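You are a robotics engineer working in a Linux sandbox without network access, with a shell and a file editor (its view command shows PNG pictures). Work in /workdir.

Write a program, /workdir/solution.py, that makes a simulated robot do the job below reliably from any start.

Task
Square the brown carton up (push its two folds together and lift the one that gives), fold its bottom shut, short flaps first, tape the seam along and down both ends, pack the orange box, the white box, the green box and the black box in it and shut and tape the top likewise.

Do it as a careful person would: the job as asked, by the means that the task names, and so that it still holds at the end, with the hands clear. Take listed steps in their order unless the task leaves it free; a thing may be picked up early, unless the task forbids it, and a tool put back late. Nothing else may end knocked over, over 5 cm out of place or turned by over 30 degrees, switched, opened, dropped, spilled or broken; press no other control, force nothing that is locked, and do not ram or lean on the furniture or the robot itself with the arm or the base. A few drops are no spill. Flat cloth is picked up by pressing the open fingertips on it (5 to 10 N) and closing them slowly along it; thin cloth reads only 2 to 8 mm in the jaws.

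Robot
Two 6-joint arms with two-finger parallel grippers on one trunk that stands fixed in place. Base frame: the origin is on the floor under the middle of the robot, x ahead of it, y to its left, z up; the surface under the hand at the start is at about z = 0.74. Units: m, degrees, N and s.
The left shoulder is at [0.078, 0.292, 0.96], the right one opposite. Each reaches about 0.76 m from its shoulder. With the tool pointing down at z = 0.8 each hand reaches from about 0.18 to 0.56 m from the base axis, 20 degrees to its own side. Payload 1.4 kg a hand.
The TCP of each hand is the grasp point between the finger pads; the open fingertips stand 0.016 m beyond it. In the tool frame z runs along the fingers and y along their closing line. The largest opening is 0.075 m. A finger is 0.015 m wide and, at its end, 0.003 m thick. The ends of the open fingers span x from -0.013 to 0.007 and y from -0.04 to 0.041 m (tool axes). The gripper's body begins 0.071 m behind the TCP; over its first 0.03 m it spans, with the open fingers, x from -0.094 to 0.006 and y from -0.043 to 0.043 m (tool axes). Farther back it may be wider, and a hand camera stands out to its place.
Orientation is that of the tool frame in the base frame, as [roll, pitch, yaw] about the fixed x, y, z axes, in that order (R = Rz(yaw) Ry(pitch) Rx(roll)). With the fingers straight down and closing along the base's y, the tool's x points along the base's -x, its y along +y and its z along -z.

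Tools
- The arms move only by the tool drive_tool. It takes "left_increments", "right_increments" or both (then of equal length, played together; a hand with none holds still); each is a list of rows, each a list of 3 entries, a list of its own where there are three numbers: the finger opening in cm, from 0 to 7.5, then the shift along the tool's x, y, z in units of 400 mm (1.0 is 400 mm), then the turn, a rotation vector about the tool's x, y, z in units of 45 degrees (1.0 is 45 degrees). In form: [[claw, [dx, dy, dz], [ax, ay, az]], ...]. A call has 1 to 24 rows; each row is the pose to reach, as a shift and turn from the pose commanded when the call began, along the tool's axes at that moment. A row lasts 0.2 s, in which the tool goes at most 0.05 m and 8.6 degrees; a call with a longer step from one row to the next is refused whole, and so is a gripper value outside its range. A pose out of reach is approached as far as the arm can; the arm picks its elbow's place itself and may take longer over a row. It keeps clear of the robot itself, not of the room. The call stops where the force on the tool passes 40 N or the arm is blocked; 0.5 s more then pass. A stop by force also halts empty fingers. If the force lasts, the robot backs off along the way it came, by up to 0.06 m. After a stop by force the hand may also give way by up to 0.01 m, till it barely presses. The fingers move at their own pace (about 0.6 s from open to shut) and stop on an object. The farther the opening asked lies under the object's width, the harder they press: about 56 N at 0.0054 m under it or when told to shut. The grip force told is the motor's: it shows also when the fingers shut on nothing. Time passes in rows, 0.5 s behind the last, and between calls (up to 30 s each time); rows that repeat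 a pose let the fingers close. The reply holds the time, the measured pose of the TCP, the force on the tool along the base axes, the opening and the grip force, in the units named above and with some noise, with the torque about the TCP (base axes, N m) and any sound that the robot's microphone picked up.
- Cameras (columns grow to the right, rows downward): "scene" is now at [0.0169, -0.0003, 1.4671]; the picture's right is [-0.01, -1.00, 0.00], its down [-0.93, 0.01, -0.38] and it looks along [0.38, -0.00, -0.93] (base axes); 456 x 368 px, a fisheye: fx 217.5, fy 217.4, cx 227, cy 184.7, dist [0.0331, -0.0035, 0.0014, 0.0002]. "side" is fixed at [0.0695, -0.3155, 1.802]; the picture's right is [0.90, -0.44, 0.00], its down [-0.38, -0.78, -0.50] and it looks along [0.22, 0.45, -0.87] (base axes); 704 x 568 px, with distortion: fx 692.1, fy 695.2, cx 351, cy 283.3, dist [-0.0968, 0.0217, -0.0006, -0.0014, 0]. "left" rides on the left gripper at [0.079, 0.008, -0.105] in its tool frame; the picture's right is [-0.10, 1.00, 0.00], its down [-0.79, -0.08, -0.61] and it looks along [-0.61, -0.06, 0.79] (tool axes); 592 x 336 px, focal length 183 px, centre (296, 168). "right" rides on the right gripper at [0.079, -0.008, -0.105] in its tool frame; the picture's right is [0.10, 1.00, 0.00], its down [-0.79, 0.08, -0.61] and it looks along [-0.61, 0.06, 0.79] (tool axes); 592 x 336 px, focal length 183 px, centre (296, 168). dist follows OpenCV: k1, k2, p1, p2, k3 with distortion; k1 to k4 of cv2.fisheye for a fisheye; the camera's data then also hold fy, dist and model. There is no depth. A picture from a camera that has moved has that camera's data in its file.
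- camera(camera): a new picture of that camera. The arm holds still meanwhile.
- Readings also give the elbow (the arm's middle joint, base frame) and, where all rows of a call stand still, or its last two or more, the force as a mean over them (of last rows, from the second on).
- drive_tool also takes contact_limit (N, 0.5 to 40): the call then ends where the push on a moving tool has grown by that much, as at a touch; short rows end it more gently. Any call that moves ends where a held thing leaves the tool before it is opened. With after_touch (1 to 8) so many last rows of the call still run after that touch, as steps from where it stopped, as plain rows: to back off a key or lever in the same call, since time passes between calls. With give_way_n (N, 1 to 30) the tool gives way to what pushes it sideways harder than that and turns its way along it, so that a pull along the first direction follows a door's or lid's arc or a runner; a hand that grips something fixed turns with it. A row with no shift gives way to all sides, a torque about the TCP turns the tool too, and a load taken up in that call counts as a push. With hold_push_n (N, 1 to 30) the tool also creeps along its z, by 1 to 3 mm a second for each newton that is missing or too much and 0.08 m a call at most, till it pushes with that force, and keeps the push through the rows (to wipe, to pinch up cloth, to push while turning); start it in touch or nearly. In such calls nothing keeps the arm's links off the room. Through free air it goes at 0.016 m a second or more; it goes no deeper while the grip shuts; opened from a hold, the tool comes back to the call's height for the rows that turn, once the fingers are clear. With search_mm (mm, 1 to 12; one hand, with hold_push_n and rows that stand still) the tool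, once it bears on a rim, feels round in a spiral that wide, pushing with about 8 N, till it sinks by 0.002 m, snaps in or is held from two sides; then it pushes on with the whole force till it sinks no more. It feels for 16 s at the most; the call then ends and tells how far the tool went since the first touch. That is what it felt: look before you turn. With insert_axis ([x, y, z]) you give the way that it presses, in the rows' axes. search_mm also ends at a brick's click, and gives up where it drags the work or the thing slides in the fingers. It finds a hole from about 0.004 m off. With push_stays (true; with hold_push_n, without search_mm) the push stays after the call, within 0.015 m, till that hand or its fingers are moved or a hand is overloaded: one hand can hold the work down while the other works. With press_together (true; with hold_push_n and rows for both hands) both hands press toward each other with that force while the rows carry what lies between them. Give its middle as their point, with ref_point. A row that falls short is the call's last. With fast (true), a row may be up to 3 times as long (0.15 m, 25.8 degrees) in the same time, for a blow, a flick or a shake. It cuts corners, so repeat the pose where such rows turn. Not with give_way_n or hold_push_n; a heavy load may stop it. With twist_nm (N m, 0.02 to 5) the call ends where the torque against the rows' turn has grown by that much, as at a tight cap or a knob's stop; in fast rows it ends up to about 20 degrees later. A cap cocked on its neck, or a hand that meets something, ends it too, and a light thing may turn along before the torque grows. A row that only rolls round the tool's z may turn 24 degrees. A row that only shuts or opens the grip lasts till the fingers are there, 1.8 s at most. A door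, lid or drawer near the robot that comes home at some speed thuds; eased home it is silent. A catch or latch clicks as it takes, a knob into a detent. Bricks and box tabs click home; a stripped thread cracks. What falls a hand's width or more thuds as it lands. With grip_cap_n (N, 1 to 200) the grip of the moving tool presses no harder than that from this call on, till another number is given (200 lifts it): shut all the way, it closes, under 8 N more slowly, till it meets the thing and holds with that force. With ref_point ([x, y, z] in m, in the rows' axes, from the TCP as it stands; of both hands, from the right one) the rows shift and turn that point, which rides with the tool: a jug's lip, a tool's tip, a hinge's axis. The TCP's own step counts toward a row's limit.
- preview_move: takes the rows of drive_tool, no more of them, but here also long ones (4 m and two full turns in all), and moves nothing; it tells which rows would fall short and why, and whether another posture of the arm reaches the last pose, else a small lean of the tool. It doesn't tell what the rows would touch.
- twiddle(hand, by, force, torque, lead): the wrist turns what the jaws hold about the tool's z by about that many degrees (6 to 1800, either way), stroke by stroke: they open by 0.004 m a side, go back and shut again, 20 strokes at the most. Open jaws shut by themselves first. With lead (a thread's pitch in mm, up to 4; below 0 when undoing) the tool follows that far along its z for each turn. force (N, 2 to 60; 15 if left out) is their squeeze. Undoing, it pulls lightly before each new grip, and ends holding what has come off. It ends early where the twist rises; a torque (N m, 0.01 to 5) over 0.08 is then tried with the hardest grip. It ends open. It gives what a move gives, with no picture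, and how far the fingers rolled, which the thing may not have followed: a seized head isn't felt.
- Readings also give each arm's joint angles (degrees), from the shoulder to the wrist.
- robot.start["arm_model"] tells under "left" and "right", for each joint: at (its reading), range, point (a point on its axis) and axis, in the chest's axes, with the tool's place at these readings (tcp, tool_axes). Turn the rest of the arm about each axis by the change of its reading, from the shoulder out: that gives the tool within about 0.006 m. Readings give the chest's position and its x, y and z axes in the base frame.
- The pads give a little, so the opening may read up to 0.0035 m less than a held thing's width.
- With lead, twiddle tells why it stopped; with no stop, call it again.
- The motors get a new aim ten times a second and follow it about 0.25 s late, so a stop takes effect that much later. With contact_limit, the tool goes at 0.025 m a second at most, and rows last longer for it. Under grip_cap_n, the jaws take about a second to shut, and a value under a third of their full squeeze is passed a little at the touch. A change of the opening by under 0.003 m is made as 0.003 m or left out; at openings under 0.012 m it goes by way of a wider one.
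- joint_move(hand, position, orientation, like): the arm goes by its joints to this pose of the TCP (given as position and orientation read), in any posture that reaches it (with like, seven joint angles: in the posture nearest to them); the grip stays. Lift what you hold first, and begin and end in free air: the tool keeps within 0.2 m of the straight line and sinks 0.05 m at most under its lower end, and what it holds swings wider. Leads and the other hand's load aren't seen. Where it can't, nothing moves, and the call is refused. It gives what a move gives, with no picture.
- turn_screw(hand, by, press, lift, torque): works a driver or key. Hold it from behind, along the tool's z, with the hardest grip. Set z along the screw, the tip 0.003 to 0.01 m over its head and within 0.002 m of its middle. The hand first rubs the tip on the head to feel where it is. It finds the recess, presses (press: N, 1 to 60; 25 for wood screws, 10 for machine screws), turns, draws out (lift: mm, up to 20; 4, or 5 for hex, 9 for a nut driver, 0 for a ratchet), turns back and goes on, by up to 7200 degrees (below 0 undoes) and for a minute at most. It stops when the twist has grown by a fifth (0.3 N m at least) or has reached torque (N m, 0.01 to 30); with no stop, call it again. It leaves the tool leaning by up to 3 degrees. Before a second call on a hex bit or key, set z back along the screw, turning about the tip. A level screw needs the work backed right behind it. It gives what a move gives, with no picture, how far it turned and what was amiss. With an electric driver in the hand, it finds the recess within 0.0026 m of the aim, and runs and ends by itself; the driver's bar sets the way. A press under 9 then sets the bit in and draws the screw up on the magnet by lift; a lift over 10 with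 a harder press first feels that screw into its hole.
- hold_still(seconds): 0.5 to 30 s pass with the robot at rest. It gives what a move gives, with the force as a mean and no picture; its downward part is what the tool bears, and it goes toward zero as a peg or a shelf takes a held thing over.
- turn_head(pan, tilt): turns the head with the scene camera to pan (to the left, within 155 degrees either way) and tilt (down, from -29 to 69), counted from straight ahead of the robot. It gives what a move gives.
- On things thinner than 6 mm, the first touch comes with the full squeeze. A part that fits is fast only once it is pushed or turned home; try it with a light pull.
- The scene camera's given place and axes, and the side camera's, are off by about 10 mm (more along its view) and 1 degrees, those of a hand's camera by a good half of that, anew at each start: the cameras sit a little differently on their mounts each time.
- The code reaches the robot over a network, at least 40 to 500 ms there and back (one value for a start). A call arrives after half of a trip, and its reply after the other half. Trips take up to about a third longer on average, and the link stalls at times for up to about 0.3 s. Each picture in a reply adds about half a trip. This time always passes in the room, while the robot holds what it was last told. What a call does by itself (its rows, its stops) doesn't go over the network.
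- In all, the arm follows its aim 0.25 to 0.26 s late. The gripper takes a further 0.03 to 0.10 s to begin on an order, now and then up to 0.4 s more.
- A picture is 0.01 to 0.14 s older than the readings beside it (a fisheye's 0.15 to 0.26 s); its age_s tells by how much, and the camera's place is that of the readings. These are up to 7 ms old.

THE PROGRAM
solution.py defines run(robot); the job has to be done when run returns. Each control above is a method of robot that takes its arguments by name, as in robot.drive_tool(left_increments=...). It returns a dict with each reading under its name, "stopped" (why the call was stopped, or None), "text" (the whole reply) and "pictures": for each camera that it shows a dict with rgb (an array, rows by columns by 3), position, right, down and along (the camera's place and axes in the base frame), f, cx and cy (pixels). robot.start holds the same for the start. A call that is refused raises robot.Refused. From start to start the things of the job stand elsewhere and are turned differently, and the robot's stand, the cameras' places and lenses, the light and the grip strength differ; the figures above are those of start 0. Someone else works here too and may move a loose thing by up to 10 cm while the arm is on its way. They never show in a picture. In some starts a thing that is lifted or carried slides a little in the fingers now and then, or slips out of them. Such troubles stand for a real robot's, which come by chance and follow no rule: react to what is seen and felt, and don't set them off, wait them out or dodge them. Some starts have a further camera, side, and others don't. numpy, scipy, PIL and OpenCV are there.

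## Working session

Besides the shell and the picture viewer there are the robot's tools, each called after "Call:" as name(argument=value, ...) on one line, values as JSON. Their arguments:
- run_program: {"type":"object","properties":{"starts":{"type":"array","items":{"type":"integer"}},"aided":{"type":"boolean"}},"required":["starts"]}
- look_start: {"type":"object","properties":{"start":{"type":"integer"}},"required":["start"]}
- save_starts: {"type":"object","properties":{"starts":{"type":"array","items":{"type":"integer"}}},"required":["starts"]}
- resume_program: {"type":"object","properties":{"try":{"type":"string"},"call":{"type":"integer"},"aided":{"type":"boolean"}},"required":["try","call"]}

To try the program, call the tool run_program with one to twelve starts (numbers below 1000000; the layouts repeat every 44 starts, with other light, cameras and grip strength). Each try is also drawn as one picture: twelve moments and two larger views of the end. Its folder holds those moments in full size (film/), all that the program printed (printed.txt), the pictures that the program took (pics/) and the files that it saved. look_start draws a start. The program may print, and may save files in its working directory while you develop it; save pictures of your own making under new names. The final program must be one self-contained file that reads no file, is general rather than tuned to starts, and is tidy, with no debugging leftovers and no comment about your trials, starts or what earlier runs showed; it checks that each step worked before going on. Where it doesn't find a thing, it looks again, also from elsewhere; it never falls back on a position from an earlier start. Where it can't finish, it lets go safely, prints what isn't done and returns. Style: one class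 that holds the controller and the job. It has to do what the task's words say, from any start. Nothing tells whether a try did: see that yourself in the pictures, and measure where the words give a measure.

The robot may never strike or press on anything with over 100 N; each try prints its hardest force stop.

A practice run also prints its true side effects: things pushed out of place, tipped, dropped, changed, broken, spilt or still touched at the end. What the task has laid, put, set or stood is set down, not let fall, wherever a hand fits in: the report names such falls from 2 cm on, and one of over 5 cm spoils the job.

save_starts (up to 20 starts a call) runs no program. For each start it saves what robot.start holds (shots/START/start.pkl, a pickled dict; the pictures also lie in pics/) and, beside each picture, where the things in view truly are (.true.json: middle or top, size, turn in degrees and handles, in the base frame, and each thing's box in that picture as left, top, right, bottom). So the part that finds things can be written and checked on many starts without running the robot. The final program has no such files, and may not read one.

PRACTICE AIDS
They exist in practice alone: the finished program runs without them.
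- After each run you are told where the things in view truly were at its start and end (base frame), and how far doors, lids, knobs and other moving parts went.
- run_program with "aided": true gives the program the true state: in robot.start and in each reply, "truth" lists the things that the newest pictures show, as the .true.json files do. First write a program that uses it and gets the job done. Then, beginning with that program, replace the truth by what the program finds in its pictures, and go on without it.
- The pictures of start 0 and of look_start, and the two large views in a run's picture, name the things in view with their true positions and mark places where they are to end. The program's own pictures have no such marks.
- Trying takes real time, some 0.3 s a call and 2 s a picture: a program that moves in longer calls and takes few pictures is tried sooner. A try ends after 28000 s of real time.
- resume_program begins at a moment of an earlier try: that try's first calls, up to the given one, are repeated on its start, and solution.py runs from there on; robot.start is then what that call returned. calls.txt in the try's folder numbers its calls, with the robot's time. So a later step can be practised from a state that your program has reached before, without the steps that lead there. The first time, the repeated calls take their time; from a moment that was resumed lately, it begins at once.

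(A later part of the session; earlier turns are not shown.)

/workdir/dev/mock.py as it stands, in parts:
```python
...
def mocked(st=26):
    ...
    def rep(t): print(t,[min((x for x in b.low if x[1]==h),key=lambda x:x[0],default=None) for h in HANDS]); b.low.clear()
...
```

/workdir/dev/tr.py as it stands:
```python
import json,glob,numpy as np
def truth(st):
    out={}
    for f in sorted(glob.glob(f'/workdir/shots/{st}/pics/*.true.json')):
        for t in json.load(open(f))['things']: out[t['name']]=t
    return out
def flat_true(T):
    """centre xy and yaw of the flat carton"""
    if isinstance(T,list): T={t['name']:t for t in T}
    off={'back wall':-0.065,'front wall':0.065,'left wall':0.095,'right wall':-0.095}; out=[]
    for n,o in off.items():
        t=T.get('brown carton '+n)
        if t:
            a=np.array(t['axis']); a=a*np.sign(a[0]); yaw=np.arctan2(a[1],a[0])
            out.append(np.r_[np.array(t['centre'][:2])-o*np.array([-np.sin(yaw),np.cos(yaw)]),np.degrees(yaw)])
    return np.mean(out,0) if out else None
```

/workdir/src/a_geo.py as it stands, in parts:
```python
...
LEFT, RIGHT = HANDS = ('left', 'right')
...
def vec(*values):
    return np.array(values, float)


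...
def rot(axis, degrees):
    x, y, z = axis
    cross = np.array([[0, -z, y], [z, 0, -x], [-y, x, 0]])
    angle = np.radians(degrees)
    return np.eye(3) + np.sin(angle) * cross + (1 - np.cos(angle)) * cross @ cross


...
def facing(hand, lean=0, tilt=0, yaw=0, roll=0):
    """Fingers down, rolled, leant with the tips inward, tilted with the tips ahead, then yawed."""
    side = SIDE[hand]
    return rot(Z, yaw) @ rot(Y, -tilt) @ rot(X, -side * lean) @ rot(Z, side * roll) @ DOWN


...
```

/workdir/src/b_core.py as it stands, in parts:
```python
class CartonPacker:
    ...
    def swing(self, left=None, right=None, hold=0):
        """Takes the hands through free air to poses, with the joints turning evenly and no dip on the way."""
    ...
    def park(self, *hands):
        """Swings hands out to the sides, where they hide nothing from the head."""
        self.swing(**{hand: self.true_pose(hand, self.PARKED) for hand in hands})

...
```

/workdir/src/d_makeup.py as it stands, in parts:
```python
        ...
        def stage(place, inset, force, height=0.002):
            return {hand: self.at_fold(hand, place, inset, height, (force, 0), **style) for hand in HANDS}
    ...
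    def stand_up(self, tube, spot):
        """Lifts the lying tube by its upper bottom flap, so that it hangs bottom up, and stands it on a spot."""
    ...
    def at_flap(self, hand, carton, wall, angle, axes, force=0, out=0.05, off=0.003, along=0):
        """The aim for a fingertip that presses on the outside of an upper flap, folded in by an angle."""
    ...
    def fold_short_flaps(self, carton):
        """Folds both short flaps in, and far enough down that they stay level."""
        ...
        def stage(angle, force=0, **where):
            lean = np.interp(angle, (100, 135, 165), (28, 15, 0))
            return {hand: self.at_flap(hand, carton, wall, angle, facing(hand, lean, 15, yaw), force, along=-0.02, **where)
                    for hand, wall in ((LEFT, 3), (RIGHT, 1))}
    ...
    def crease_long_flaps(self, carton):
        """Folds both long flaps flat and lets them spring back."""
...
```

```bash
cd /workdir && cat src/b_core.py src/c_calib.py
```

```text
class CartonPacker:
    """The controller and the job."""

    PARKED = vec(-65, -10, 105, 70, 90, 0)
    REST_POSTURE = vec(0, 20, 100, 60, 90, 0)
    FINGER_ENDS = vec((0.004, -0.04, 0.015), (0.004, 0.04, 0.015))

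    def __init__(self, robot):
        self.robot = robot
        self.reading = robot.start
        self.arm_errors = {hand: np.zeros(11) for hand in HANDS}
        self.mount_errors = {camera: np.zeros(6) for camera in (*HANDS, 'scene')}
        self.command = {hand: self.read_pose(hand) for hand in HANDS}
        self.aim = dict(self.command)
        self.claw = {hand: OPEN for hand in HANDS}
        self.burden = {hand: None for hand in HANDS}

    # ---- Readings and motion. Poses are true ones: the arms' errors are taken out on the way. ----

    def read_pose(self, hand):
        return (np.array(self.reading[hand + '_position'], float),
                Rotation.from_euler('xyz', self.reading[hand + '_orientation'], degrees=True).as_matrix())

    def read_joints(self, hand):
        return inverse(hand, *self.read_pose(hand))[0]

    def true_pose(self, hand, q):
        return arm_with_errors(hand, q, self.arm_errors[hand])

    def pose(self, hand):
        return self.true_pose(hand, self.read_joints(hand))

    def tip(self, hand):
        position, axes = self.pose(hand)
        return position + axes @ TIP

    def force(self, hand):
        return np.array(self.reading.get(hand + '_mean force', self.reading[hand + '_contact_force']), float)

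    def opening(self, hand):
        return self.reading[hand + '_grip_width']

    def joints_for(self, hand, pose):
        """The joint readings at a pose, and the margin to the end of the arm's reach (negative beyond it)."""
        errors = self.arm_errors[hand]
        plumb = rot(X, errors[9]) @ rot(Y, errors[10])
        q, reach = inverse(hand, (pose[0] - errors[6:9] - arm_base(hand)) @ plumb + arm_base(hand), plumb.T @ pose[1])
        q = q - errors[:6]
        return q, min(reach, *(q - RANGES[:, 0]), *(RANGES[:, 1] - q))

    def margin(self, hand, pose):
        return self.joints_for(hand, pose)[1]

    def reaching(self, hand, pose_for, axes, margin=6, most=48):
        """The pose_for(axes) whose axes are tilted away from the arm's base as little as its reach allows."""
        pivot = np.cross(unit((pose_for(axes)[0] - arm_base(hand)) * (1, 1, 0)), Z)
        poses = []
        for tilt in range(0, most + 1, 2):
            poses.append(pose_for(rot(pivot, tilt) @ axes))
            if self.margin(hand, poses[-1]) >= margin:
                break
        return max(poses, key=lambda pose: self.margin(hand, pose))

    def yielding(self, hand, q, force, point):
        """How far the joints yield while the tool exerts a force at one of its points."""
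        def place(q):
            return placed(point, *self.true_pose(hand, q))
        return YIELD * [(place(q + 0.01 * e) - place(q)) @ force / np.radians(0.01) for e in np.eye(6)]

    def pushing(self, hand, pose, force, point=TIP):
        """The aim that leaves the soft arm at a pose while it exerts a force."""
        q = self.joints_for(hand, (pose[0] + FLEX * force, pose[1]))[0]
        return self.true_pose(hand, q + self.yielding(hand, q, force, point))

    def poke(self, hand, point, axes, force=0 * Z, place=tip_at):
        """The aim for shut fingers that press with their tips at a point."""
        return (*self.reaching(hand, lambda axes: self.pushing(hand, place(point, axes), force), axes), 0)

    def joint_aim(self, hand, pose):
        """The joint angles to command for a pose, with the sag under what the hand carries made up for."""
        q = self.joints_for(hand, pose)[0]
        return q if self.burden[hand] is None else q + self.yielding(hand, q, *self.burden[hand])

    def move(self, left=(), right=(), step=0.04, hold=0, **options):
        """Leads the hands together through poses, each with an optional finger opening in cm as third entry.

        A row covers at most step metres; hold repeats the last row.
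        """
        ways = {hand: way if isinstance(way, list) else [way] for hand, way in zip(HANDS, (left, right)) if way}
        rows = {hand: [] for hand in ways}
        for i in range(max(map(len, ways.values()))):
            goals = {hand: way[min(i, len(way) - 1)] for hand, way in ways.items()}
            turns = {hand: turn_between(self.aim[hand][1], goals[hand][1]) for hand in ways}
            count = int(max(max(np.linalg.norm(goals[hand][0] - self.aim[hand][0]) / step,
                                np.linalg.norm(turns[hand]) / 7.5) for hand in ways) - 1e-3) + 1
            for hand, (position, axes, *claw) in goals.items():
                start, start_axes = self.aim[hand]
                self.claw[hand] = claw[0] if claw else self.claw[hand]
                for share in np.arange(1, count + 1) / count:
                    pose = start + (position - start) * share, start_axes @ turned(turns[hand] * share)
                    rows[hand].append((self.joint_aim(hand, pose), self.claw[hand]))
                self.aim[hand] = position, axes
        self.play({hand: rows[hand] + rows[hand][-1:] * hold for hand in rows}, **options)

    def follow(self, stages, **options):
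        """Moves through stages, each of which holds a pose for every hand that takes part."""
        self.move(**{hand: [stage[hand] for stage in stages] for hand in stages[0]}, **options)

    def swing(self, left=None, right=None, hold=0):
        """Takes the hands through free air to poses, with the joints turning evenly and no dip on the way."""
        rows = {}
        for hand, goal in zip(HANDS, (left, right)):
            if goal:
                start, end = inverse(hand, *self.command[hand])[0], self.joint_aim(hand, goal)
                floor = min(self.underside(hand, start), self.underside(hand, end))
                self.aim[hand], self.claw[hand] = goal[:2], goal[2] if len(goal) > 2 else self.claw[hand]
                rows[hand] = []
                for share in [*(0.5 - 0.5 * np.cos(np.linspace(0, np.pi, 8)[1:]))] + [1] * hold:
                    q = start + (end - start) * share
                    while self.underside(hand, q) < floor - 0.003:
                        q[1] -= 0.5
                    rows[hand].append((q, self.claw[hand]))
        self.play(rows)

    def underside(self, hand, q):
        return placed(np.concatenate(hand_solids(0.075)), *self.true_pose(hand, q))[:, 2].min()

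    def play(self, rows, **options):
        """Drives rows of (joint readings, finger opening), with rows put in between where a step is too long."""
        here = {hand: inverse(hand, *self.command[hand])[0] for hand in rows}
        poses = {hand: [] for hand in rows}
        for row in zip(*rows.values()):
            goals = {hand: np.clip(q, RANGES[:, 0] + 1, RANGES[:, 1] - 1) for hand, (q, _) in zip(rows, row)}
            for count in itertools.count(1):
                parts = {hand: [forward(hand, q) for q in np.linspace(here[hand], goals[hand], count + 1)]
                         for hand in rows}
                if all(np.linalg.norm(b[0] - a[0]) < 0.048 and np.linalg.norm(turn_between(a[1], b[1])) < 8.4
                       for part in parts.values() for a, b in zip(part, part[1:])):
                    break
            for hand, (_, claw) in zip(rows, row):
                poses[hand] += [(*pose, claw) for pose in parts[hand][1:]]
            here = goals
        for first in range(0, max(map(len, poses.values())), 24):
            increments = {}
            for hand in rows:
                origin, axes = self.command[hand]
                increments[hand + '_increments'] = [
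                    [float(claw), list((position - origin) @ axes / 0.4), list(turn_between(axes, goal) / 45)]
                    for position, goal, claw in poses[hand][first:first + 24]]
                self.command[hand] = poses[hand][first:first + 24][-1][:2]
            self.reading = self.robot.drive_tool(**increments, **options)
            trouble = self.reading['stopped'] or next((key for key in self.reading if 'out of reach' in key), None)
            if trouble:
                self.command.update({hand: self.read_pose(hand) for hand in rows})
                self.aim.update({hand: self.pose(hand) for hand in rows})
                raise Stopped(trouble)

    def settle(self, left=None, right=None, tolerance=0.0012, tries=3):
        """Brings the hands to poses in free air, making up for what the joints' friction leaves short."""
        goals = {hand: goal for hand, goal in zip(HANDS, (left, right)) if goal}
        self.move(hold=1, **goals)
        for _ in range(tries):
            rows = {}
            for hand, goal in goals.items():
                if np.linalg.norm(self.pose(hand)[0] - goal[0]) > tolerance:
                    short = self.joints_for(hand, goal)[0] - self.read_joints(hand)
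                    rows[hand] = [(inverse(hand, *self.command[hand])[0] + 0.8 * short, self.claw[hand])] * 2
            if rows:
                self.play(rows)

    def shifted(self, hand, offset, *claw):
        return (self.aim[hand][0] + offset, self.aim[hand][1], *claw)

    def lower(self, hand, depth, force=4, step=0.003):
        """Lowers a hand step by step until something bears it; tells if that happened within a depth."""
        self.move(hold=2, **{hand: self.shifted(hand, -step * Z)})
        free = self.force(hand)[2]
        for _ in range(round(depth / step) - 1):
            self.move(hold=2, **{hand: self.shifted(hand, -step * Z)})
            if self.force(hand)[2] > free + force:
                return True
        return False

    def grip(self, hand, claw, rows=4, **options):
        self.move(**{hand: self.shifted(hand, 0 * Z, claw)}, hold=rows - 1, **options)

    def wait(self, seconds):
        self.reading = self.robot.hold_still(seconds=seconds)

    def park(self, *hands):
        """Swings hands out to the sides, where they hide nothing from the head."""
        self.swing(**{hand: self.true_pose(hand, self.PARKED) for hand in hands})

    # ---- Pictures ----

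    def robot_solids(self, camera):
        """The parts of the robot that can hide something from a camera."""
        solids = [block((0.1, y, 0.86), (0.16, y + 0.1, 0.9)) for y in np.arange(-0.4, 0.35, 0.1)]
        for hand in HANDS:
            parts = [placed(solid, *self.pose(hand)) for solid in hand_solids(self.opening(hand))]
            joints = [block(point - 0.038, point + 0.038) for point in links(hand, self.read_joints(hand))[0][:4]]
            solids += parts[:3] if hand == camera else parts + [np.r_[a, b] for a, b in zip(joints, joints[1:])]
        return solids

    def corrected(self, view, arm_errors, mount_errors):
        """A view with its camera moved from where it was reported to where the errors put it."""
        position, axes = view['reported']
        if view['camera'] in HANDS:
            read, read_axes = forward(view['camera'], view['joints'])
            true, true_axes = arm_with_errors(view['camera'], view['joints'], arm_errors)
            position, axes = true + true_axes @ read_axes.T @ (position - read), true_axes @ read_axes.T @ axes
        return dict(view, position=position + axes @ mount_errors[:3], axes=axes @ turned(mount_errors[3:]))

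    def look(self, camera):
        """A new picture, with its camera's true pose and the mask of what the robot doesn't hide."""
        view = dict(self.robot.camera(camera=camera)['pictures'][camera], camera=camera)
        axes = Rotation.from_matrix(np.c_[view['right'], view['down'], view['along']]).as_matrix()
        view.update(rgb=view['rgb'].astype(np.float32), reported=(np.array(view['position'], float), axes),
                    joints=self.read_joints(camera) if camera in HANDS else None)
        view = self.corrected(view, self.arm_errors.get(camera), self.mount_errors[camera])
        view['clear'] = 255 - cv2.dilate(shadow(view, self.robot_solids(camera)), np.ones((9, 9), np.uint8))
        return view

    # ---- Calibration on the flat carton ----

    def find_flat(self, view):
        """The flat carton's (x, y, yaw) in a picture from the head, or None."""
        guess, score = search(view, lying, 'brown', (0.38, 0.03), 0.26, range(-48, 49, 3))
        if score < 0.45:
            return None
        return fit_outline(lambda x: (lying(*x), [view]), guess, (0.02, 0.02, 5), 'brown', (6, 3, 2))[0]

    def survey(self, hand, centre):
        """Pictures of a spot from one hand, in postures that differ in every joint."""
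        views = []
        heading = bearing(centre - arm_base(hand))
        for lean, tilt, roll in ((30, 25, 40), (30, 25, -45), (10, 36, -60), (0, 14, 0), (-12, 25, -20),
                                 (0, 30, 70), (15, 38, 20)):
            axes = facing(hand, lean, tilt, heading, roll)
            position = centre + 0.02 * axes[:, 0]
            pose = position + axes[:, 2] * (0.94 - position[2]) / axes[2, 2], axes
            near_trunk = any(corner[0] < 0.12 and abs(corner[1]) < 0.12
                             for solid in hand_solids(0.075) for corner in placed(solid, *pose))
            if self.joints_for(hand, pose)[1] > 2 and not near_trunk:
                self.swing(hold=3, **{hand: pose})
                views.append(self.look(hand))
        self.park(hand)
        return views

    def fingertips(self, view, mount_errors):
        """Where the ends of the open fingers should be in a picture from their hand."""
        ends = placed(self.FINGER_ENDS, *forward(view['camera'], view['joints']))
        return project(self.corrected(view, np.zeros(11), mount_errors), ends)

    def find_fingertips(self, views):
        """Where one hand's pictures show the ends of its open fingers, which are dark in all of them."""
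        brightest = np.max([view['rgb'].max(-1) for view in views], axis=0)
        found = []
        for column, row in self.fingertips(views[0], np.zeros(6)):
            columns, rows = np.meshgrid(np.arange(-22, 22, 0.25) + column, np.arange(-20, 30, 0.25) + row)
            patch = sample(brightest, np.dstack([columns, rows]))
            dark = patch < (np.percentile(patch, 3) + np.percentile(patch, 65)) / 2
            labels = cv2.connectedComponents(dark.astype(np.uint8))[1]
            finger = labels == np.bincount(labels[dark]).argmax()
            end = np.argsort(rows[finger], kind='stable')[:200]
            found.append((columns[finger][end].mean(), rows[finger][end].mean()))
        return np.array(found)

    def fit_errors(self, views, flat):
        """Finds the errors of both arms and all cameras from pictures of the flat carton; tells if they fit."""
        own = {hand: [view for view in views if view['camera'] == hand] for hand in HANDS}
        tips = {hand: self.find_fingertips(own[hand]) for hand in HANDS}

        def unpack(x):
            arms, mounts = {}, {'scene': x[3:9]}
            for hand, part in zip(HANDS, np.split(x[9:], 2)):
                # An arm's errors are known to cancel, more or less, at the tool in its resting posture.
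                arms[hand], mounts[hand] = part[:11].copy(), part[11:]
                arms[hand][6:9] += (forward(hand, self.REST_POSTURE)[0] + part[6:9]
                                    - arm_with_errors(hand, self.REST_POSTURE, part)[0])
            return arms, mounts

        def build(x):
            arms, mounts = unpack(x)
            return lying(*x[:3]), [self.corrected(v, arms.get(v['camera']), mounts[v['camera']]) for v in views]

        def tip_misses(x):
            return np.ravel([self.fingertips(own[hand][0], unpack(x)[1][hand]) - tips[hand] for hand in HANDS]) / 0.6

        camera_spread = (0.004, 0.004, 0.008, 0.6, 0.6, 0.6)
        arm_spread = (0.6, 0.6, 0.6, 5, 1.5, 1.5, 0.005, 0.005, 0.005, 1, 1, *camera_spread)
        spread = (0.02, 0.02, 2, *np.multiply(camera_spread, 2), *arm_spread, *arm_spread)
        x, counts = fit_outline(build, np.r_[flat, np.zeros(40)], spread, 'brown', (30, 16, 8, 4, 2.5, 2), tip_misses)
        self.arm_errors, self.mount_errors = unpack(x)
        return x, counts

    def calibrate(self):
        self.robot.turn_head(pan=0, tilt=65)
        self.park(*HANDS)
        first = self.look('scene')
        flat = self.find_flat(first)
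        views = [view for hand in HANDS for view in self.survey(hand, vec(*flat[:2], TABLE))]
        return self.fit_errors([first, self.look('scene')] + views, flat)
```

```bash
cd /workdir && cat src/d_makeup.py src/e_tape.py src/z_end.py dev/wrap.py dev/mk2.sh dev/mock.py
```

```text
    # ---- Squaring the carton up and standing it on end ----

    def at_fold(self, hand, flat, inset, height, force=(0, 0), lean=25, along=0, roll=0):
        """The aim for shut fingers at their side of the flat carton; the force is given inward and upward."""
        frame, side = rot(Z, flat[2]), SIDE[hand]
        point = vec(*flat[:2], self.floor[hand] + height) + frame @ (along, side * (HALF_FLAT - inset), 0)
        return self.poke(hand, point, facing(hand, lean, 0, flat[2], roll),
                         frame @ (0, -side * force[0], force[1]), tip_on)

    def sole(self, hand):
        """The height of the lowest corner of the shut fingers."""
        position, axes = self.pose(hand)
        return position[2] - tip_on(0 * Z, axes)[0][2]

    def flank(self, flat, heights, **style):
        """Sets the shut fingers down beside the folds, feels for the table and takes them to some heights over it."""
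        def beside(gap, height=None):
            return {hand: self.at_fold(hand, flat, -gap, height or heights[hand], **style) for hand in HANDS}
        self.floor = dict.fromkeys(HANDS, TABLE)
        self.swing(**beside(0.018, 0.1))
        self.settle(**beside(0.018, 0.016), tries=1)
        self.move(**beside(0.018, -0.008), step=0.004, hold=2)
        self.show('touch')
        touched = {hand: self.sole(hand) + 0.001 for hand in HANDS}
        self.floor = dict(touched)
        for gap in (0.018, 0.013, 0.009, 0.006):
            self.move(**beside(gap), hold=1)
            errors = {hand: touched[hand] + heights[hand] - self.sole(hand) for hand in HANDS}
            self.floor = {hand: self.floor[hand] + 0.7 * errors[hand] for hand in HANDS}
            print('flank', vec(*touched.values()), vec(*errors.values()))

    def shift_flat(self, flat, goal):
        """Slides the flat carton to another (x, y, yaw) between the fingertips."""
        nearest = flat[0] - HALF_FLAT * abs(np.sin(np.radians(flat[2])))
        style = dict(lean=15, along=0.085 if nearest < 0.29 else 0)

        def stage(place, inset, force, height=0.002):
            return {hand: self.at_fold(hand, place, inset, height, (force, 0), **style) for hand in HANDS}
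        self.flank(flat, dict.fromkeys(HANDS, 0.002), **style)
        self.follow([stage(flat, 0, 2), stage(flat, 0, 7)], step=0.004, hold=1)
        self.follow([stage(place, 0, 7) for place in np.linspace(flat, goal, 7)[1:]], step=0.012, hold=1)
        self.follow([stage(goal, 0, 0), stage(goal, -0.012, 0, 0.004)], step=0.006)
        self.follow([stage(goal, -0.02, 0, 0.1)])

    def square_up(self, flat, most):
        """Pushes the folds together with up to most newtons and leads the right one up, over and back to square."""
        def left(force, lean=25):
            return self.at_fold(LEFT, flat, -0.003, 0.002, (force, -0.15 * force), lean)

        def right(angle, force):
            cos, sin = np.cos(np.radians(angle)), np.sin(np.radians(angle))
            out = np.interp(angle, (30, 90, 145), (WIDTH, 0.118, 0.108))
            if angle < 90:
                return self.at_fold(RIGHT, flat, WIDTH * (1 - cos), 0.002 + WIDTH * (sin - 1) + out,
                                    (force, force * WIDTH * sin / (LENGTH + WIDTH * cos)))
            return self.at_fold(RIGHT, flat, WIDTH - 0.002 - out * cos, 0.002 + out * sin, (force * sin, force * cos))

        def lifted(force, height=0.035):
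            return self.at_fold(RIGHT, flat, -0.002, height, (force, force * (height - 0.005) / 0.32))

        self.flank(flat, {LEFT: 0.002, RIGHT: 0.005})
        self.move([left(1), left(8)], [lifted(1, 0.005), lifted(8, 0.005)], step=0.006, hold=1)
        self.show('pinch')
        for forces in ((8, 12), (16, 20), (25, most)):
            self.move([left(force) for force in forces], [lifted(force) for force in forces], step=0.008, hold=2)
            self.show(forces)
        arc = ((17, 12, 25), (22, 8, 25), (35, 6, 28), (45, 4, 31), (60, 3, 35))
        self.follow([{LEFT: left(force, lean), RIGHT: right(angle, force)} for angle, force, lean in arc], step=0.01, hold=1)
        self.show(np.linalg.norm(self.tip(LEFT) - self.tip(RIGHT)))
        self.move([left(3, 40)], [right(angle, 3) for angle in (75, 90, 100, 110)], step=0.01, hold=1)
        self.show(110)
        self.move([self.at_fold(LEFT, flat, -0.05, 0.05, lean=40), self.at_fold(LEFT, flat, -0.09, 0.2)], step=0.03)
        for angle in (120, 128, 133, 137, 141):
            self.move(right=right(angle, 3), step=0.008, hold=2)
            self.show(angle)
            if angle > 130 and np.linalg.norm(self.force(RIGHT)) > 12:
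                break
        self.wait(20)
        self.move(right=[self.at_fold(RIGHT, flat, WIDTH - 0.002 - 0.097 * np.cos(angle), 0.002 + 0.097 * np.sin(angle))
                         for angle in np.radians(range(135, 69, -13))], step=0.01)
        self.move(right=self.at_fold(RIGHT, flat, 0.06, 0.2))

    def flap_hold(self, yaw, tilt):
        """The left hand's axes on the far-left long flap of a carton whose seam has some yaw."""
        return facing(LEFT, 20, tilt, yaw + 90, -90)

    def stand_up(self, tube, spot):
        """Lifts the lying tube by its upper bottom flap, so that it hangs bottom up, and stands it on a spot."""
        x, y, yaw, fold = tube
        frame = rot(Z, yaw)
        wall = vec(x, y, TABLE + 0.006) + frame @ (0, -np.cos(np.radians(fold)) / 2, np.sin(np.radians(fold))) * WIDTH
        grasp = wall + frame @ (0.025 - HINGES[0] - FLAP, 0.01, 0)
        axes = self.flap_hold(yaw - 90, 50)
        before = grasp - 0.03 * axes[:, 2]
        self.swing(left=(before + 0.07 * Z, axes, OPEN))
        self.move([(before, axes), (grasp, axes)], step=0.02, hold=1)
        rise = frame @ (0.01, 0, 0.034)
        self.move([(grasp + rise * share, axes, OPEN * (1 - share)) for share in np.arange(1, 7) / 6], hold=3)
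        self.show('grasped')
        print(self.opening(LEFT))
        end = vec(*spot[:2], 0) + rot(Z, spot[2]) @ (0.012, WIDTH / 2 + 0.003, 0)
        start = (grasp + rise) * (1, 1, 0)
        self.move([(start + (end - start) * share + height * Z, self.flap_hold(yaw - 90 + (spot[2] + 90 - yaw) * turn, tilt))
                   for share, turn, height, tilt in ((0, 0, 0.965, 45), (0.15, 0, 1.0, 30), (0.45, 0.2, 1.005, 12),
                                                     (0.85, 0.7, 0.99, -3), (1, 1, 0.975, -8))], step=0.02, hold=1)
        self.show('hanging')
        self.move((end + 0.955 * Z, self.flap_hold(spot[2], -7)), step=0.006)
        print('lowered', self.lower(LEFT, 0.021))
        self.show('down')
        self.grip(LEFT, 4)
        self.move(self.shifted(LEFT, -0.07 * self.aim[LEFT][1][:, 2]))

    # ---- Flaps ----

    def at_flap(self, hand, carton, wall, angle, axes, force=0, out=0.05, off=0.003, along=0):
        """The aim for a fingertip that presses on the outside of an upper flap, folded in by an angle."""
        centre, frame = carton
        normal = frame @ rot(Z, 90 * wall) @ -Y
        hinge = centre + normal * ((WIDTH, LENGTH)[wall % 2] + CARD) / 2 + HINGES[wall] * Z
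        fold = rot(np.cross(Z, normal), -angle)
        point = hinge + fold @ (out * Z + off * normal) + along * frame[:, wall % 2]
        return self.poke(hand, point, axes, -force * fold @ normal)

    def fold_short_flaps(self, carton):
        """Folds both short flaps in, and far enough down that they stay level."""
        yaw = bearing(carton[1][:, 1])

        def stage(angle, force=0, **where):
            lean = np.interp(angle, (100, 135, 165), (28, 15, 0))
            return {hand: self.at_flap(hand, carton, wall, angle, facing(hand, lean, 15, yaw), force, along=-0.02, **where)
                    for hand, wall in ((LEFT, 3), (RIGHT, 1))}
        self.swing(**stage(0, out=0.11, off=0.035))
        self.move(**stage(0, off=0.02))
        self.settle(**stage(0, off=0.009))
        for group in (((0, 0), (15, 1.5), (30, 2.5)), ((45, 2.5), (60, 2.5), (75, 2.5), (90, 2.5)), ((105, 2.5), (120, 2.5), (135, 3)), ((150, 3.5), (165, 4))):
            self.follow([stage(*step) for step in group], step=0.007, hold=1)
            self.show(group[-1])
        self.wait(10)
        self.follow([stage(angle) for angle in range(150, 59, -15)], step=0.012)
        self.move(**stage(60, out=0.07, off=0.09))

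    def crease_long_flaps(self, carton):
        """Folds both long flaps flat and lets them spring back."""
        yaw = bearing(carton[1][:, 0])

        def stage(angle, force=0, out=0.048, off=0.004):
            lean = np.interp(angle, (10, 90), (65, 28))
            return {hand: self.at_flap(hand, carton, wall, angle, facing(hand, lean, 15, yaw + skew), force, out, off)
                    for hand, wall, skew in ((LEFT, 2, 10), (RIGHT, 0, 0))}
        self.swing(**stage(0, out=0.13, off=0.05))
        self.move(**stage(0, off=0.03))
        self.settle(**stage(0, off=0.012))
        for group in (((0, 0), (5, 2), (12, 4), (20, 6)), ((30, 6), (45, 5)), ((60, 5), (75, 5), (92, 6))):
            self.follow([stage(*step) for step in group], step=0.006, hold=1)
            self.show(group[-1])
        self.wait(8)
        self.follow([stage(angle) for angle in (90, 75, 60, 45, 30)], step=0.01)
        self.move(**stage(30, out=0.09, off=0.05))

    # ---- The tape gun ----

    def with_gun(self, hand, point, frame, at=ROLLER):
        """The pose of a hand whose gun has some axes, and one of its points at a place."""
        grasp, axes = self.gun_hold[hand]
        return point + frame @ (grasp - at), frame @ axes

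    def in_tool(self, hand, point):
        """A point of the gun in the frame of the hand that holds it."""
        grasp, axes = self.gun_hold[hand]
        return (point - grasp) @ axes

    def gun_pose(self, hand):
        position, axes = self.pose(hand)
        return placed(self.in_tool(hand, 0 * Z), position, axes), axes @ self.gun_hold[hand][1].T

    def bear_gun(self, hand):
        self.burden = {other: (GUN_WEIGHT * Z, self.in_tool(hand, GUN_MIDDLE)) if other == hand else None
                       for other in HANDS}

    def take_gun(self, place):
        """Picks the gun up from its (x, y, yaw) with the left hand."""
        self.gun_hold = {LEFT: (vec(-0.05, -0.017, -0.002), rot(Y, -27) @ DOWN),
                         RIGHT: (vec(-0.092, -0.017, 0.002), np.eye(3))}
        position, axes = self.with_gun(LEFT, vec(*place[:2], TABLE + 0.029), rot(Z, place[2]), 0 * Z)
        self.swing(left=(position - 0.05 * axes[:, 2] + 0.1 * Z, axes, 6))
        self.move((position - 0.05 * axes[:, 2], axes))
        self.settle((position, axes))
        self.grip(LEFT, 0)
        print('gun width', self.opening(LEFT))
        self.bear_gun(LEFT)
        self.move([(position + height * Z, axes) for height in (0.01, 0.05, 0.2)], step=0.025)

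    def hand_over(self, giver, taker):
        """Passes the gun from one hand to the other in the air, by its handle."""
        point, frame = vec(0.38, 0.03, 1.15), rot(Z, -12) @ rot(Y, 40) @ np.c_[X, -Z, Y]
        poses = {hand: self.with_gun(hand, point, frame, vec(-0.07, -0.017, 0)) for hand in HANDS}
        back = {hand: (position - 0.075 * axes[:, 2], axes, OPEN) for hand, (position, axes) in poses.items()}
        self.swing(**{giver: poses[giver], taker: (back[taker][0] - 0.04 * back[taker][1][:, 2], *back[taker][1:])})
        self.settle(**{giver: poses[giver], taker: back[taker]}, tries=2)
        self.look('side'); self.look('scene'); self.look(taker)
        self.settle(**{taker: self.with_gun(taker, *self.gun_pose(giver), 0 * Z)})
        self.grip(taker, 0)
        print('gun width', self.opening(taker)); self.gun_show(giver); self.gun_show(taker); self.look('side')
        self.bear_gun(taker)
        self.move(**{giver: (*poses[giver], 0), taker: poses[taker]}, hold=1)
        self.grip(giver, OPEN)
        self.move(**{giver: back[giver]})
        self.move(**{giver: self.shifted(giver, 0.08 * SIDE[giver] * Y)})

    def at_seam(self, carton, point, lean, force=0 * Z):
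        """The right hand's aim for the roller at a point of the carton's frame, with the gun leaning ahead."""
        centre, frame = carton
        pose = self.with_gun(RIGHT, centre + frame @ point, frame @ rot(Y, lean) @ np.c_[-Z, -X, Y])
        return self.pushing(RIGHT, pose, frame @ force, self.in_tool(RIGHT, ROLLER))

    def roller(self, carton):
        """Where the roller is in the carton's frame."""
        return (placed(ROLLER, *self.gun_pose(RIGHT)) - carton[0]) @ carton[1]

    def on_lid(self, carton, x, y, height, force=0):
        """The aim for the left hand's shut fingers, lying nearly flat across the long flaps and pressing down."""
        centre, frame = carton
        point = centre + frame @ (x, y, HINGES[0] + CARD / 2 + height)
        return self.poke(LEFT, point, facing(LEFT, 59, 0, bearing(frame[:, 0]) + 13, -18), -force * Z, tip_on)

    def hold_flaps(self, carton):
        """Presses both long flaps down on the far half of the seam."""
        self.swing(left=self.on_lid(carton, 0.04, -0.02, 0.1))
        self.settle(self.on_lid(carton, 0.04, -0.027, 0.048), tries=2)
        self.move([self.on_lid(carton, 0.04, -0.025, *stage) for stage in ((0.034, 2), (0.02, 7), (0.008, 10), (0, 12))], step=0.008, hold=1)

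    def brace(self, carton):
        """Takes the left hand off the seam and presses on the carton beside it."""
        self.move([self.on_lid(carton, 0.04, -0.024, 0), self.on_lid(carton, 0.04, -0.015, 0.025),
                   self.on_lid(carton, 0.02, 0.05, 0.025)], step=0.015)
        self.settle(self.on_lid(carton, 0, 0.046, 0.012), tries=2)
        self.move([self.on_lid(carton, 0, 0.046, 0, force) for force in (0, 12)], step=0.006, hold=1)

    def roll(self, carton, state, until):
        """Draws the roller along the seam's way up to a distance, always from where it has really got to."""
        ways = np.arange(-0.19, 0.19, 0.0005)
        points = np.array([seam_way(s)[0] for s in ways])
        for _ in range(25):
            at = self.roller(carton) - state['error']
            s = ways[np.linalg.norm(points - at * (1, 0, 1), axis=1).argmin()]
            point, normal = seam_way(s)
            self.show('s %.4f off %.4f y %.4f drag %.1f side %.1f' % (s, (at - point) @ normal, at[1], state['drag'], state['side']), (RIGHT,))
            if abs((at - point) @ normal) > 0.025 or abs(at[1]) > 0.025:
                raise Failure('the roller left the seam')
            if s > until:
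                return
            if abs(s) < 0.08 or -0.2 < s < -0.13:
                state['error'] = state['error'] + 0.6 * ((at - point) @ normal) * normal
            if state['goal'] is not None:
                state['drag'] = np.clip(state['drag'] + 50 * (state['goal'] - s), 0.5, 6)
            state['side'] -= 50 * at[1]
            from_corner = abs(abs(s + 0.004) - 0.108)
            state['goal'] = s + np.clip(from_corner / 2, 0.006, 0.02)
            point, normal = seam_way(state['goal'])
            press = np.interp(from_corner, (0.012, 0.035), (2.5, 4.5))
            force = -press * normal + state['drag'] * np.cross(Y, normal) + state['side'] * Y
            lean = np.interp(state['goal'], (-0.05, 0.09), (15, 42))
            self.move(right=self.at_seam(carton, point + state['error'], lean, force), step=0.008, hold=1)


def run(robot):
    CartonPacker(robot).run()
# ---- dev wrapper ----
import builtins,pickle,base64,json,time,traceback
np.set_printoptions(precision=4,suppress=True,linewidth=220)
_LOG=open('log.txt','w')
def print(*a): builtins.print(*a,file=_LOG,flush=True)
RESUME=pickle.loads(base64.b64decode(RESUME_B64)) if RESUME_B64 else None
V=vec
class Proxy:
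    def __init__(p,robot):
        p.robot=robot; p.n=RESUME['n'] if RESUME else 0; p.f=open('states.pkl','wb'); p.Refused=robot.Refused; p.start=robot.start
        p.truth={}; p.note(robot.start); p.owner=None; p.j=open('calls.jsonl','w')
        if 'left_position' not in p.start: p.start=robot.hold_still(seconds=0.5); p.n+=1; p.note(p.start)
    def note(p,r):
        if r.get('truth'): p.truth={t['name']:t for t in r['truth']}
    def dump(p,step=None):
        pickle.dump({'n':p.n,'step':step,'vars':{k:v for k,v in vars(p.owner).items() if k not in('robot','reading','views')}},p.f); p.f.flush()
    def __getattr__(p,name):
        def call(**kw):
            p.n+=1
            r=getattr(p.robot,name)(**kw); p.note(r)
            p.j.write(json.dumps({'n':p.n,'name':name,'r':{k:v for k,v in r.items() if k not in('pictures','text')}},default=str)+'\n'); p.j.flush()
            if r.get('stopped'): print('#%d STOPPED'%p.n,r['stopped'][:150])
            for k in r:
                if 'out of reach' in k or k=='heard': print('#%d'%p.n,k,str(r[k])[:150])
            return r
        return call
class Dev(CartonPacker):
    def __init__(s,robot):
        super().__init__(Proxy(robot)); s.robot.owner=s; s.views=[]
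        if RESUME: vars(s).update(RESUME['vars'])
    def T(s,name): return s.robot.truth.get(name)
    def mark(s,name):
        s.robot.dump(name); print('== MARK',name,'call',s.robot.n,'t=%.0f'%s.reading['clock'])
    def play(s,rows,**kw):
        for h in rows:
            bad=min(min(*(q-RANGES[:,0]),*(RANGES[:,1]-q)) for q,c in rows[h])
            if bad<0: print('!! joint limit',h,round(bad,1),[q.round() for q,c in rows[h] if min(*(q-RANGES[:,0]),*(RANGES[:,1]-q))==bad][0])
        try: super().play(rows,**kw)
        finally: s.robot.dump()
    def look(s,c):
        if c=='side':
            try: s.robot.camera(camera=c); s.robot.dump()
            except s.robot.Refused: pass
            return
        v=super().look(c); s.robot.dump()
        s.views.append(dict(v,rgb=v['rgb'].astype(np.uint8),n=s.robot.n,truth=dict(s.robot.truth))); return v
    def gun_show(s,h):
        g=s.T('red tape gun'); p,G=s.gun_pose(h)
        if g: print('   gun',h,p.round(4),'true-model (gun axes, mm)',((V(*g['centre'])-p)@G*1000).round(1),'handle',((V(*g['handles'][0])-p)@G*1000).round(1) if 'handles' in g else '')
    def truly(s):
        w={n:s.T('brown carton '+n) for n in ('front wall','back wall','left wall','right wall')}; w['front wall']=w['front wall'] or s.T('brown carton')
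        c=[(V(*w[a]['centre'])+w[b]['centre'])/2 for a,b in (('front wall','back wall'),('left wall','right wall')) if w[a] and w[b]]
        c0=s.T('brown carton') or {}; ax=(s.T('brown carton back bottom flap') or s.T('brown carton front top flap') or {}).get('axis',[1,0,0])
        return (np.mean(c,0) if c else None), round(wrap(bearing(ax),180),1), (w['left wall'] or w['right wall'] or {}).get('now')
    def show(s,t='',hands=HANDS):
        c=s.T('brown carton') or {}
        print('#%d'%s.robot.n,t,*[f"{h[0]}{s.tip(h).round(3)} F{s.force(h).round(1)}" for h in hands],' '.join(sorted(f"{x['name'][13:].replace(' flap','').replace(' bottom','B').replace(' top','T')}={x['now']:.0f}" for x in s.robot.truth.values() if 'now' in x and abs(x['now'])>2 and 'left wall' not in x['name'] and 'back wall' not in x['name'])),c.get('centre',''),c.get('yaw',''),c.get('tilt',''))
def run(robot):
    b=Dev(robot)
    try: main(b)
    except BaseException: print(traceback.format_exc())
    finally:
        b.robot.dump('end'); pickle.dump(b.views,open('views.pkl','wb'))
#!/bin/bash
# usage: mk2.sh [run call|mark] < body (defines main(b))
cd /workdir
python3 - "$@" > /tmp/res.py <<'P'
import sys,pickle,base64,glob
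b=''
if len(sys.argv)>2:
    d=glob.glob(f'/workdir/runs/{int(sys.argv[1]):03d}_*')[0]; f=open(d+'/states.pkl','rb'); got=None
    try:
        while True:
            x=pickle.load(f)
            if str(x['n'])==sys.argv[2] or x['step']==sys.argv[2]: got=x
    except EOFError: pass
    assert got; b=base64.b64encode(pickle.dumps(got)).decode(); print('resume',d.split('/')[-1],'call',got['n'],file=sys.stderr)
print('RESUME_B64=%r'%b)
P
cat /tmp/res.py src/[a-y]_*.py dev/wrap.py - > solution.py
python3 -m py_compile solution.py
exec(open('/workdir/dev/off.py').read())
def mocked(st=26):
    b=CartonPacker(Fake(st)); b.low=[]
    def play(rows,**k):
        for h in rows:
            m=min(min(*(q-RANGES[:,0]),*(RANGES[:,1]-q),inverse(h,*forward(h,q))[1]) for q,c in rows[h]); b.low.append((round(m,1),h,rows[h][-1][0].round()))
            p,R=forward(h,rows[h][-1][0]); b.command[h]=(p,R)
            b.reading=dict(b.reading); b.reading[h+'_position']=p; b.reading[h+'_orientation']=Rotation.from_matrix(R).as_euler('xyz',degrees=True)
    b.play=play; b.show=b.gun_show=b.look=b.wait=lambda *a:None; b.park(*HANDS)
    def rep(t): print(t,[min((x for x in b.low if x[1]==h),key=lambda x:x[0],default=None) for h in HANDS]); b.low.clear()
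    b.rep=rep; return b
```

```bash
cd /workdir && sed -n '/^def main/,$p' runs/044_start26/solution.py; echo -----; sed -n '/^def main/,$p' runs/046_start26/solution.py; echo ----; cat dev/off.py dev/last.sh dev/mont.py dev/dry.py
```

```text
def main(b):
    x,counts=b.calibrate(); print(x[:3],counts.sum(0)); b.mark('calibrated')
    flat=b.find_flat(b.look('scene')); print('flat',flat,b.truly())
    b.square_up(flat,30); b.park(*HANDS)
    v=b.look('scene'); g,sc=search(v,lambda *x:lying(*x,90),'brown',(flat[0],flat[1]+0.065),0.08,range(-15,16,3))
    tube,c=fit_outline(lambda x:(lying(*x),[v]),(*g,90),(0.02,0.02,5,10),'brown',(6,3,2)); print('tube',g,sc,tube,c,b.truly()); b.mark('squared')
    b.stand_up(tube,V(0.40,0,-45)); b.park(*HANDS)
    v=b.look('scene'); g,sc=search(v,on_flaps,'brown',(0.4,0),0.08,range(-66,-23,3))
    p,c=fit_outline(lambda x:(on_flaps(*x[:4],x[4:]),[v]),(*g,90,0,0,0,0),(0.02,0.02,5,5,5,5,5,5),'brown',(6,3,2)); print('stood',g,sc,p,c,b.truly()); b.mark('stood')
    carton=(V(p[0],p[1],0.851),rot(Z,p[2]))
    b.fold_short_flaps(carton); b.park(*HANDS)
    v=b.look('scene')
    p,c=fit_outline(lambda x:(on_flaps(*x[:4],(x[4],98,x[5],98)),[v]),(*p[:4],0,0),(0.02,0.02,5,5,5,5),'brown',(6,3,2)); print('short',p,c,b.truly()); b.mark('short')
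    carton=(V(p[0],p[1],0.851),rot(Z,p[2]))
    b.crease_long_flaps(carton); b.park(*HANDS)
    v=b.look('scene'); b.look('side')
    p,c=fit_outline(lambda x:(on_flaps(*x[:4],(x[4],98,x[5],98)),[v]),(*p[:4],52,52),(0.02,0.02,5,5,5,5),'brown',(6,3,2)); print('long',p,c,b.truly()); b.show()
    b.carton=(V(p[0],p[1],0.851),rot(Z,p[2])); b.mark('creased')
    g=b.T('red tape gun'); b.gun_place=V(*g['centre'][:2],g['yaw'])
    b.take_gun(b.gun_place); b.look('side'); b.gun_show(LEFT); b.mark('gun')
    b.hand_over(LEFT,RIGHT); b.look('side'); b.gun_show(RIGHT); b.mark('handed')
    b.swing(left=b.true_pose(LEFT,b.PARKED),right=b.at_seam(b.carton,V(-0.15,0,0.12),0),hold=2); b.look('side'); b.look('scene'); b.gun_show(RIGHT); b.mark('upright')
-----
def main(b):
    c=b.carton; g,R=b.gun_hold[RIGHT]; b.gun_hold[RIGHT]=(g-V(0.005,0,-0.004),R); b.bear_gun(RIGHT)
    b.swing(right=b.at_seam(c,V(-0.13,-0.1,0.13),18))
    b.hold_flaps(c); b.show('hold'); b.look('side'); b.gun_show(RIGHT); print(b.read_joints(LEFT))
    p,n=seam_way(-0.165)
    b.move(right=[b.at_seam(c,V(-0.15,-0.05,0.06),18),b.at_seam(c,p+0.025*n,18)]); b.settle(right=b.at_seam(c,p+0.012*n,18)); print(b.roller(c))
    for f in (1.5,4):
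        b.move(right=b.at_seam(c,p,18,-f*n),step=0.006,hold=2); print(b.roller(c))
    b.st=dict(error=((b.roller(c)-p)@n)*n,goal=None,drag=2.0,side=0.0); b.look('side'); b.mark('touch'); assert abs(b.st['error'][0])<0.012
    b.roll(c,b.st,-0.05); b.look('side'); b.show(); b.mark('started')
    b.brace(c); b.look('side'); b.show('brace'); b.mark('braced')
    b.roll(c,b.st,0.08); b.look('side'); b.show(); b.gun_show(RIGHT); b.mark('far')
    b.roll(c,b.st,0.16); b.look('side'); b.show(); b.gun_show(RIGHT); b.mark('down')
----
# offline: exec the sources
import glob,pickle,sys,json
sys.path.insert(0,'/workdir/dev')
exec(''.join(open(f).read() for f in sorted(glob.glob('/workdir/src/[a-y]_*.py'))))
np.set_printoptions(precision=4,suppress=True,linewidth=220)
from tr import truth,flat_true
def save(p,im): cv2.imwrite(p,np.ascontiguousarray(np.clip(im,0,255).astype(np.uint8)[:,:,::-1]))
class Fake:
    def __init__(s,st): s.start=pickle.load(open(f'/workdir/shots/{st}/start.pkl','rb'))
    def camera(s,camera): return s.start
def rundir(n): return glob.glob('/workdir/runs/'+('%03d_start%d'%n if isinstance(n,tuple) else f'{int(n):03d}_*'))[0]
def views(n):
    vs=pickle.load(open(rundir(n)+'/views.pkl','rb'))
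    for v in vs: v['rgb']=v['rgb'].astype(np.float32)
    return vs
def state(n,call=None):
    f=open(rundir(n)+'/states.pkl','rb'); got=None
    try:
        while True:
            x=pickle.load(f)
            if call is None or x['n']==call or x['step']==call: got=x
    except EOFError: pass
    b=CartonPacker(Fake(int(rundir(n).split('start')[1])%44)); vars(b).update(got['vars']); return b
def draw(view,solids,k=2,colour=None,reach=3):
    im=view['rgb'].copy(); im[view['clear']==0]=im[view['clear']==0]*0.6+(60,0,60)
    im=cv2.resize(im,None,fx=k,fy=k,interpolation=cv2.INTER_CUBIC)
    if solids:
        w,n=outline(view,solids); px=project(view,w@np.concatenate(solids))
        off=find_edges(view,px,n,colour,reach) if colour and len(px) else np.zeros(len(px))
        for p,o in zip(px,off):
            cv2.circle(im,tuple(np.rint(((p+0.5)*k-0.5)*8).astype(int)),8,(255,255,0) if abs(o)<1.2 else (255,0,0),-1,shift=3)
    return im
def tile(ims,c):
    h=max(i.shape[0] for i in ims); w=max(i.shape[1] for i in ims); r=-(-len(ims)//c); W=np.zeros((r*h,c*w,3),np.float32)
    for k,i in enumerate(ims): W[k//c*h:k//c*h+i.shape[0],k%c*w:k%c*w+i.shape[1]]=i
    return W
def remask(b,v):
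    if v['camera'] in HANDS:
        h=v['camera']; sol=[block((0.1, y, 0.86), (0.16, y + 0.1, 0.9)) for y in np.arange(-0.4, 0.35, 0.1)]+[placed(s,*forward(h,v['joints'])) for s in hand_solids(0.075)[:3]]
    else: sol=[block((0.1, y, 0.86), (0.16, y + 0.1, 0.9)) for y in np.arange(-0.4, 0.35, 0.1)]
    v['clear']=v['clear']&(255-cv2.dilate(shadow(v,sol),np.ones((9,9),np.uint8)))
#!/bin/bash
cd /workdir/runs; cd $(ls -d [0-8]* | tail -1); pwd; cut -c1-${1:-260} log.txt; tail -5 printed.txt; ls pics | grep png | grep -v ^000 | tail -${2:-12} | tr '\n' ' '; tail -1 calls.txt
import sys
from PIL import Image, ImageDraw
import os
def mont(files,out,cols=3,scale=1.0,crop=None):
    ims=[Image.open(f).convert('RGB') for f in files]
    if crop: ims=[i.crop(crop) for i in ims]
    ims=[i.resize((int(i.width*scale),int(i.height*scale)),Image.LANCZOS) for i in ims]
    w=max(i.width for i in ims);h=max(i.height for i in ims)
    rows=(len(ims)+cols-1)//cols
    W=Image.new('RGB',(w*min(cols,len(ims)),h*rows))
    for k,(i,f) in enumerate(zip(ims,files)):
        ImageDraw.Draw(i).text((4,4),os.path.basename(f),fill='yellow')
        W.paste(i,((k%cols)*w,(k//cols)*h))
    W.save(out)
if __name__=='__main__':
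    import argparse
    a=argparse.ArgumentParser(); a.add_argument('f',nargs='+'); a.add_argument('-c',type=int,default=3); a.add_argument('-s',type=float,default=1); a.add_argument('-o',default='/workdir/v/a.png'); a.add_argument('-k',default=None)
    a=a.parse_args(); mont(a.f,a.o,a.c,a.s,tuple(map(int,a.k.split(','))) if a.k else None)
# dry run of solution.py on a kinematic mock; usage: dry.py [run call] (truth from that run)
import sys,os,pickle,json,glob,tempfile
src=open('/workdir/solution.py').read(); os.chdir(tempfile.mkdtemp()); exec(src)
start=pickle.load(open('/workdir/shots/26/start.pkl','rb')); T=[]
if len(sys.argv)>2:
    for l in open(glob.glob(f'/workdir/runs/{int(sys.argv[1]):03d}_*')[0]+'/calls.jsonl'):
        d=json.loads(l)
        if d.get('n',0)<=int(sys.argv[2]) or not T: T=d['r'].get('truth',T)
class Mock:
    Refused=KeyError
    def __init__(m):
        m.P=dict(RESUME['vars']['command']) if RESUME else {h:(np.array(start[h+'_position']),Rotation.from_euler('xyz',start[h+'_orientation'],degrees=True).as_matrix()) for h in HANDS}
        m.w={h:0.03 for h in HANDS}; m.t=0; m.start=m.r()
    def r(m):
        d=dict(start,truth=T,stopped=None,clock=m.t)
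        for h in HANDS: d.update({h+'_position':m.P[h][0],h+'_orientation':Rotation.from_matrix(m.P[h][1]).as_euler('xyz',degrees=True),h+'_grip_width':m.w[h],h+'_contact_force':[0,0,0]})
        return d
    def drive_tool(m,**kw):
        for h in HANDS:
            rows=kw.get(h+'_increments')
            if rows:
                p,R=m.P[h]; m.P[h]=(p+R@np.array(rows[-1][1])*0.4,R@turned(np.array(rows[-1][2])*45)); m.w[h]=rows[-1][0]/100; n=len(rows)
        m.t+=0.5+0.2*n; return m.r()
    def __getattr__(m,n): return lambda **kw:m.r()
run(Mock())
L=open('log.txt').read(); i=L.find('Traceback')
builtins.print('\n'.join(l for l in L.split('\n') if l.startswith(('!!','== '))),L[i:] if i>=0 else 'dry ok')
```

```bash
cd /workdir && python3 - <<'E'
import re
s=open('src/d_makeup.py').read()
old=s[s.index("        def stage(angle, force=0, **where):"):s.index("        self.swing(**stage(0, out=0.11, off=0.035))")]
new='''        def stage(angle, force=0, **where):
            lean = np.interp(angle, (100, 135, 165), (28, 15, 0))
            return {LEFT: self.at_flap(LEFT, carton, 3, angle, facing(LEFT, lean, 15, yaw, -35), force, along=-0.008, **where),
                    RIGHT: self.at_flap(RIGHT, carton, 1, angle, facing(RIGHT, lean - 3, 12, yaw), force, along=-0.02, **where)}
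'''
s=s.replace(old,new); open('src/d_makeup.py','w').write(s)
E
cat > /tmp/m.py <<'E'
exec(open('/workdir/dev/mock.py').read())
for x,y in ((0.39,0),(0.37,-0.05),(0.41,0.04),(0.37,0.04),(0.41,-0.05)):
    b=mocked(); c=(vec(x,y,0.851),rot(Z,-26)); b.lower=lambda *a:True
    b.stand_up((0.3717,0.0736,-1.2,91),vec(x,y,-26)); b.rep('stand'); b.park(*HANDS); b.low.clear()
    b.fold_short_flaps(c); b.rep('short'); b.park(*HANDS); b.low.clear()
    b.crease_long_flaps(c); b.rep('long')
E
python3 /tmp/m.py | grep -v '^0\|^lowered'
```

```text
stand [(np.float64(10.8), 'left', array([-65., -10., 105.,  70.,  90.,  -0.])), (np.float64(16.1), 'right', array([-65., -10., 105.,  70.,  90.,   0.]))]
short [(np.float64(18.3), 'left', array([ 58.,  -5., 102.,  64., 116.,  79.])), (np.float64(6.2), 'right', array([ 25.,  44.,  52.,  78.,  60., -43.]))]
long [(np.float64(6.3), 'left', array([  5.,  39.,  61.,  82.,  21., -28.])), (np.float64(21.1), 'right', array([  9., -23., 138.,   8.,  48.,  49.]))]
stand [(np.float64(10.8), 'left', array([-65., -10., 105.,  70.,  90.,  -0.])), (np.float64(16.1), 'right', array([-65., -10., 105.,  70.,  90.,   0.]))]
short [(np.float64(13.9), 'left', array([ 54.,  40.,  78.,  74., 101.,  83.])), (np.float64(6.2), 'right', array([ 24.,  45.,  61.,  80.,  64., -45.]))]
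long [(np.float64(15.4), 'left', array([12., 36., 65., 73., 24., -9.])), (np.float64(20.4), 'right', array([ -4., -27., 138.,  21.,  37.,  38.]))]
stand [(np.float64(10.8), 'left', array([-65., -10., 105.,  70.,  90.,  -0.])), (np.float64(16.1), 'right', array([-65., -10., 105.,  70.,  90.,   0.]))]
short [(np.float64(18.5), 'left', array([ 49., -10., 108.,  61., 113.,  70.])), (np.float64(6.2), 'right', array([ 31.,  55.,  41.,  77.,  62., -37.]))]
long [(np.float64(7.0), 'left', array([  2.,  49.,  62.,  81.,  24., -34.])), (np.float64(21.4), 'right', array([ 18., -16., 134.,   2.,  54.,  55.]))]
stand [(np.float64(10.8), 'left', array([-65., -10., 105.,  70.,  90.,  -0.])), (np.float64(16.1), 'right', array([-65., -10., 105.,  70.,  90.,   0.]))]
short [(np.float64(18.2), 'left', array([ 57., -14., 111.,  65., 116.,  78.])), (np.float64(6.2), 'right', array([ 33.,  55.,  43.,  82.,  63., -35.]))]
long [(np.float64(7.5), 'left', array([ -2.,  29.,  76.,  80.,  17., -48.])), (np.float64(21.3), 'right', array([ 21., -25., 141.,   4.,  57.,  57.]))]
stand [(np.float64(10.8), 'left', array([-65., -10., 105.,  70.,  90.,  -0.])), (np.float64(16.1), 'right', array([-65., -10., 105.,  70.,  90.,   0.]))]
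short [(np.float64(10.5), 'left', array([ 50.,  46.,  68.,  77., 102.,  79.])), (np.float64(6.2), 'right', array([ 19.,  42.,  55.,  78.,  61., -50.]))]
long [(np.float64(6.4), 'left', array([ 11.,  48.,  44.,  82.,  24., -12.])), (np.float64(20.6), 'right', array([ -3., -17., 132.,  17.,  38.,  38.]))]
```

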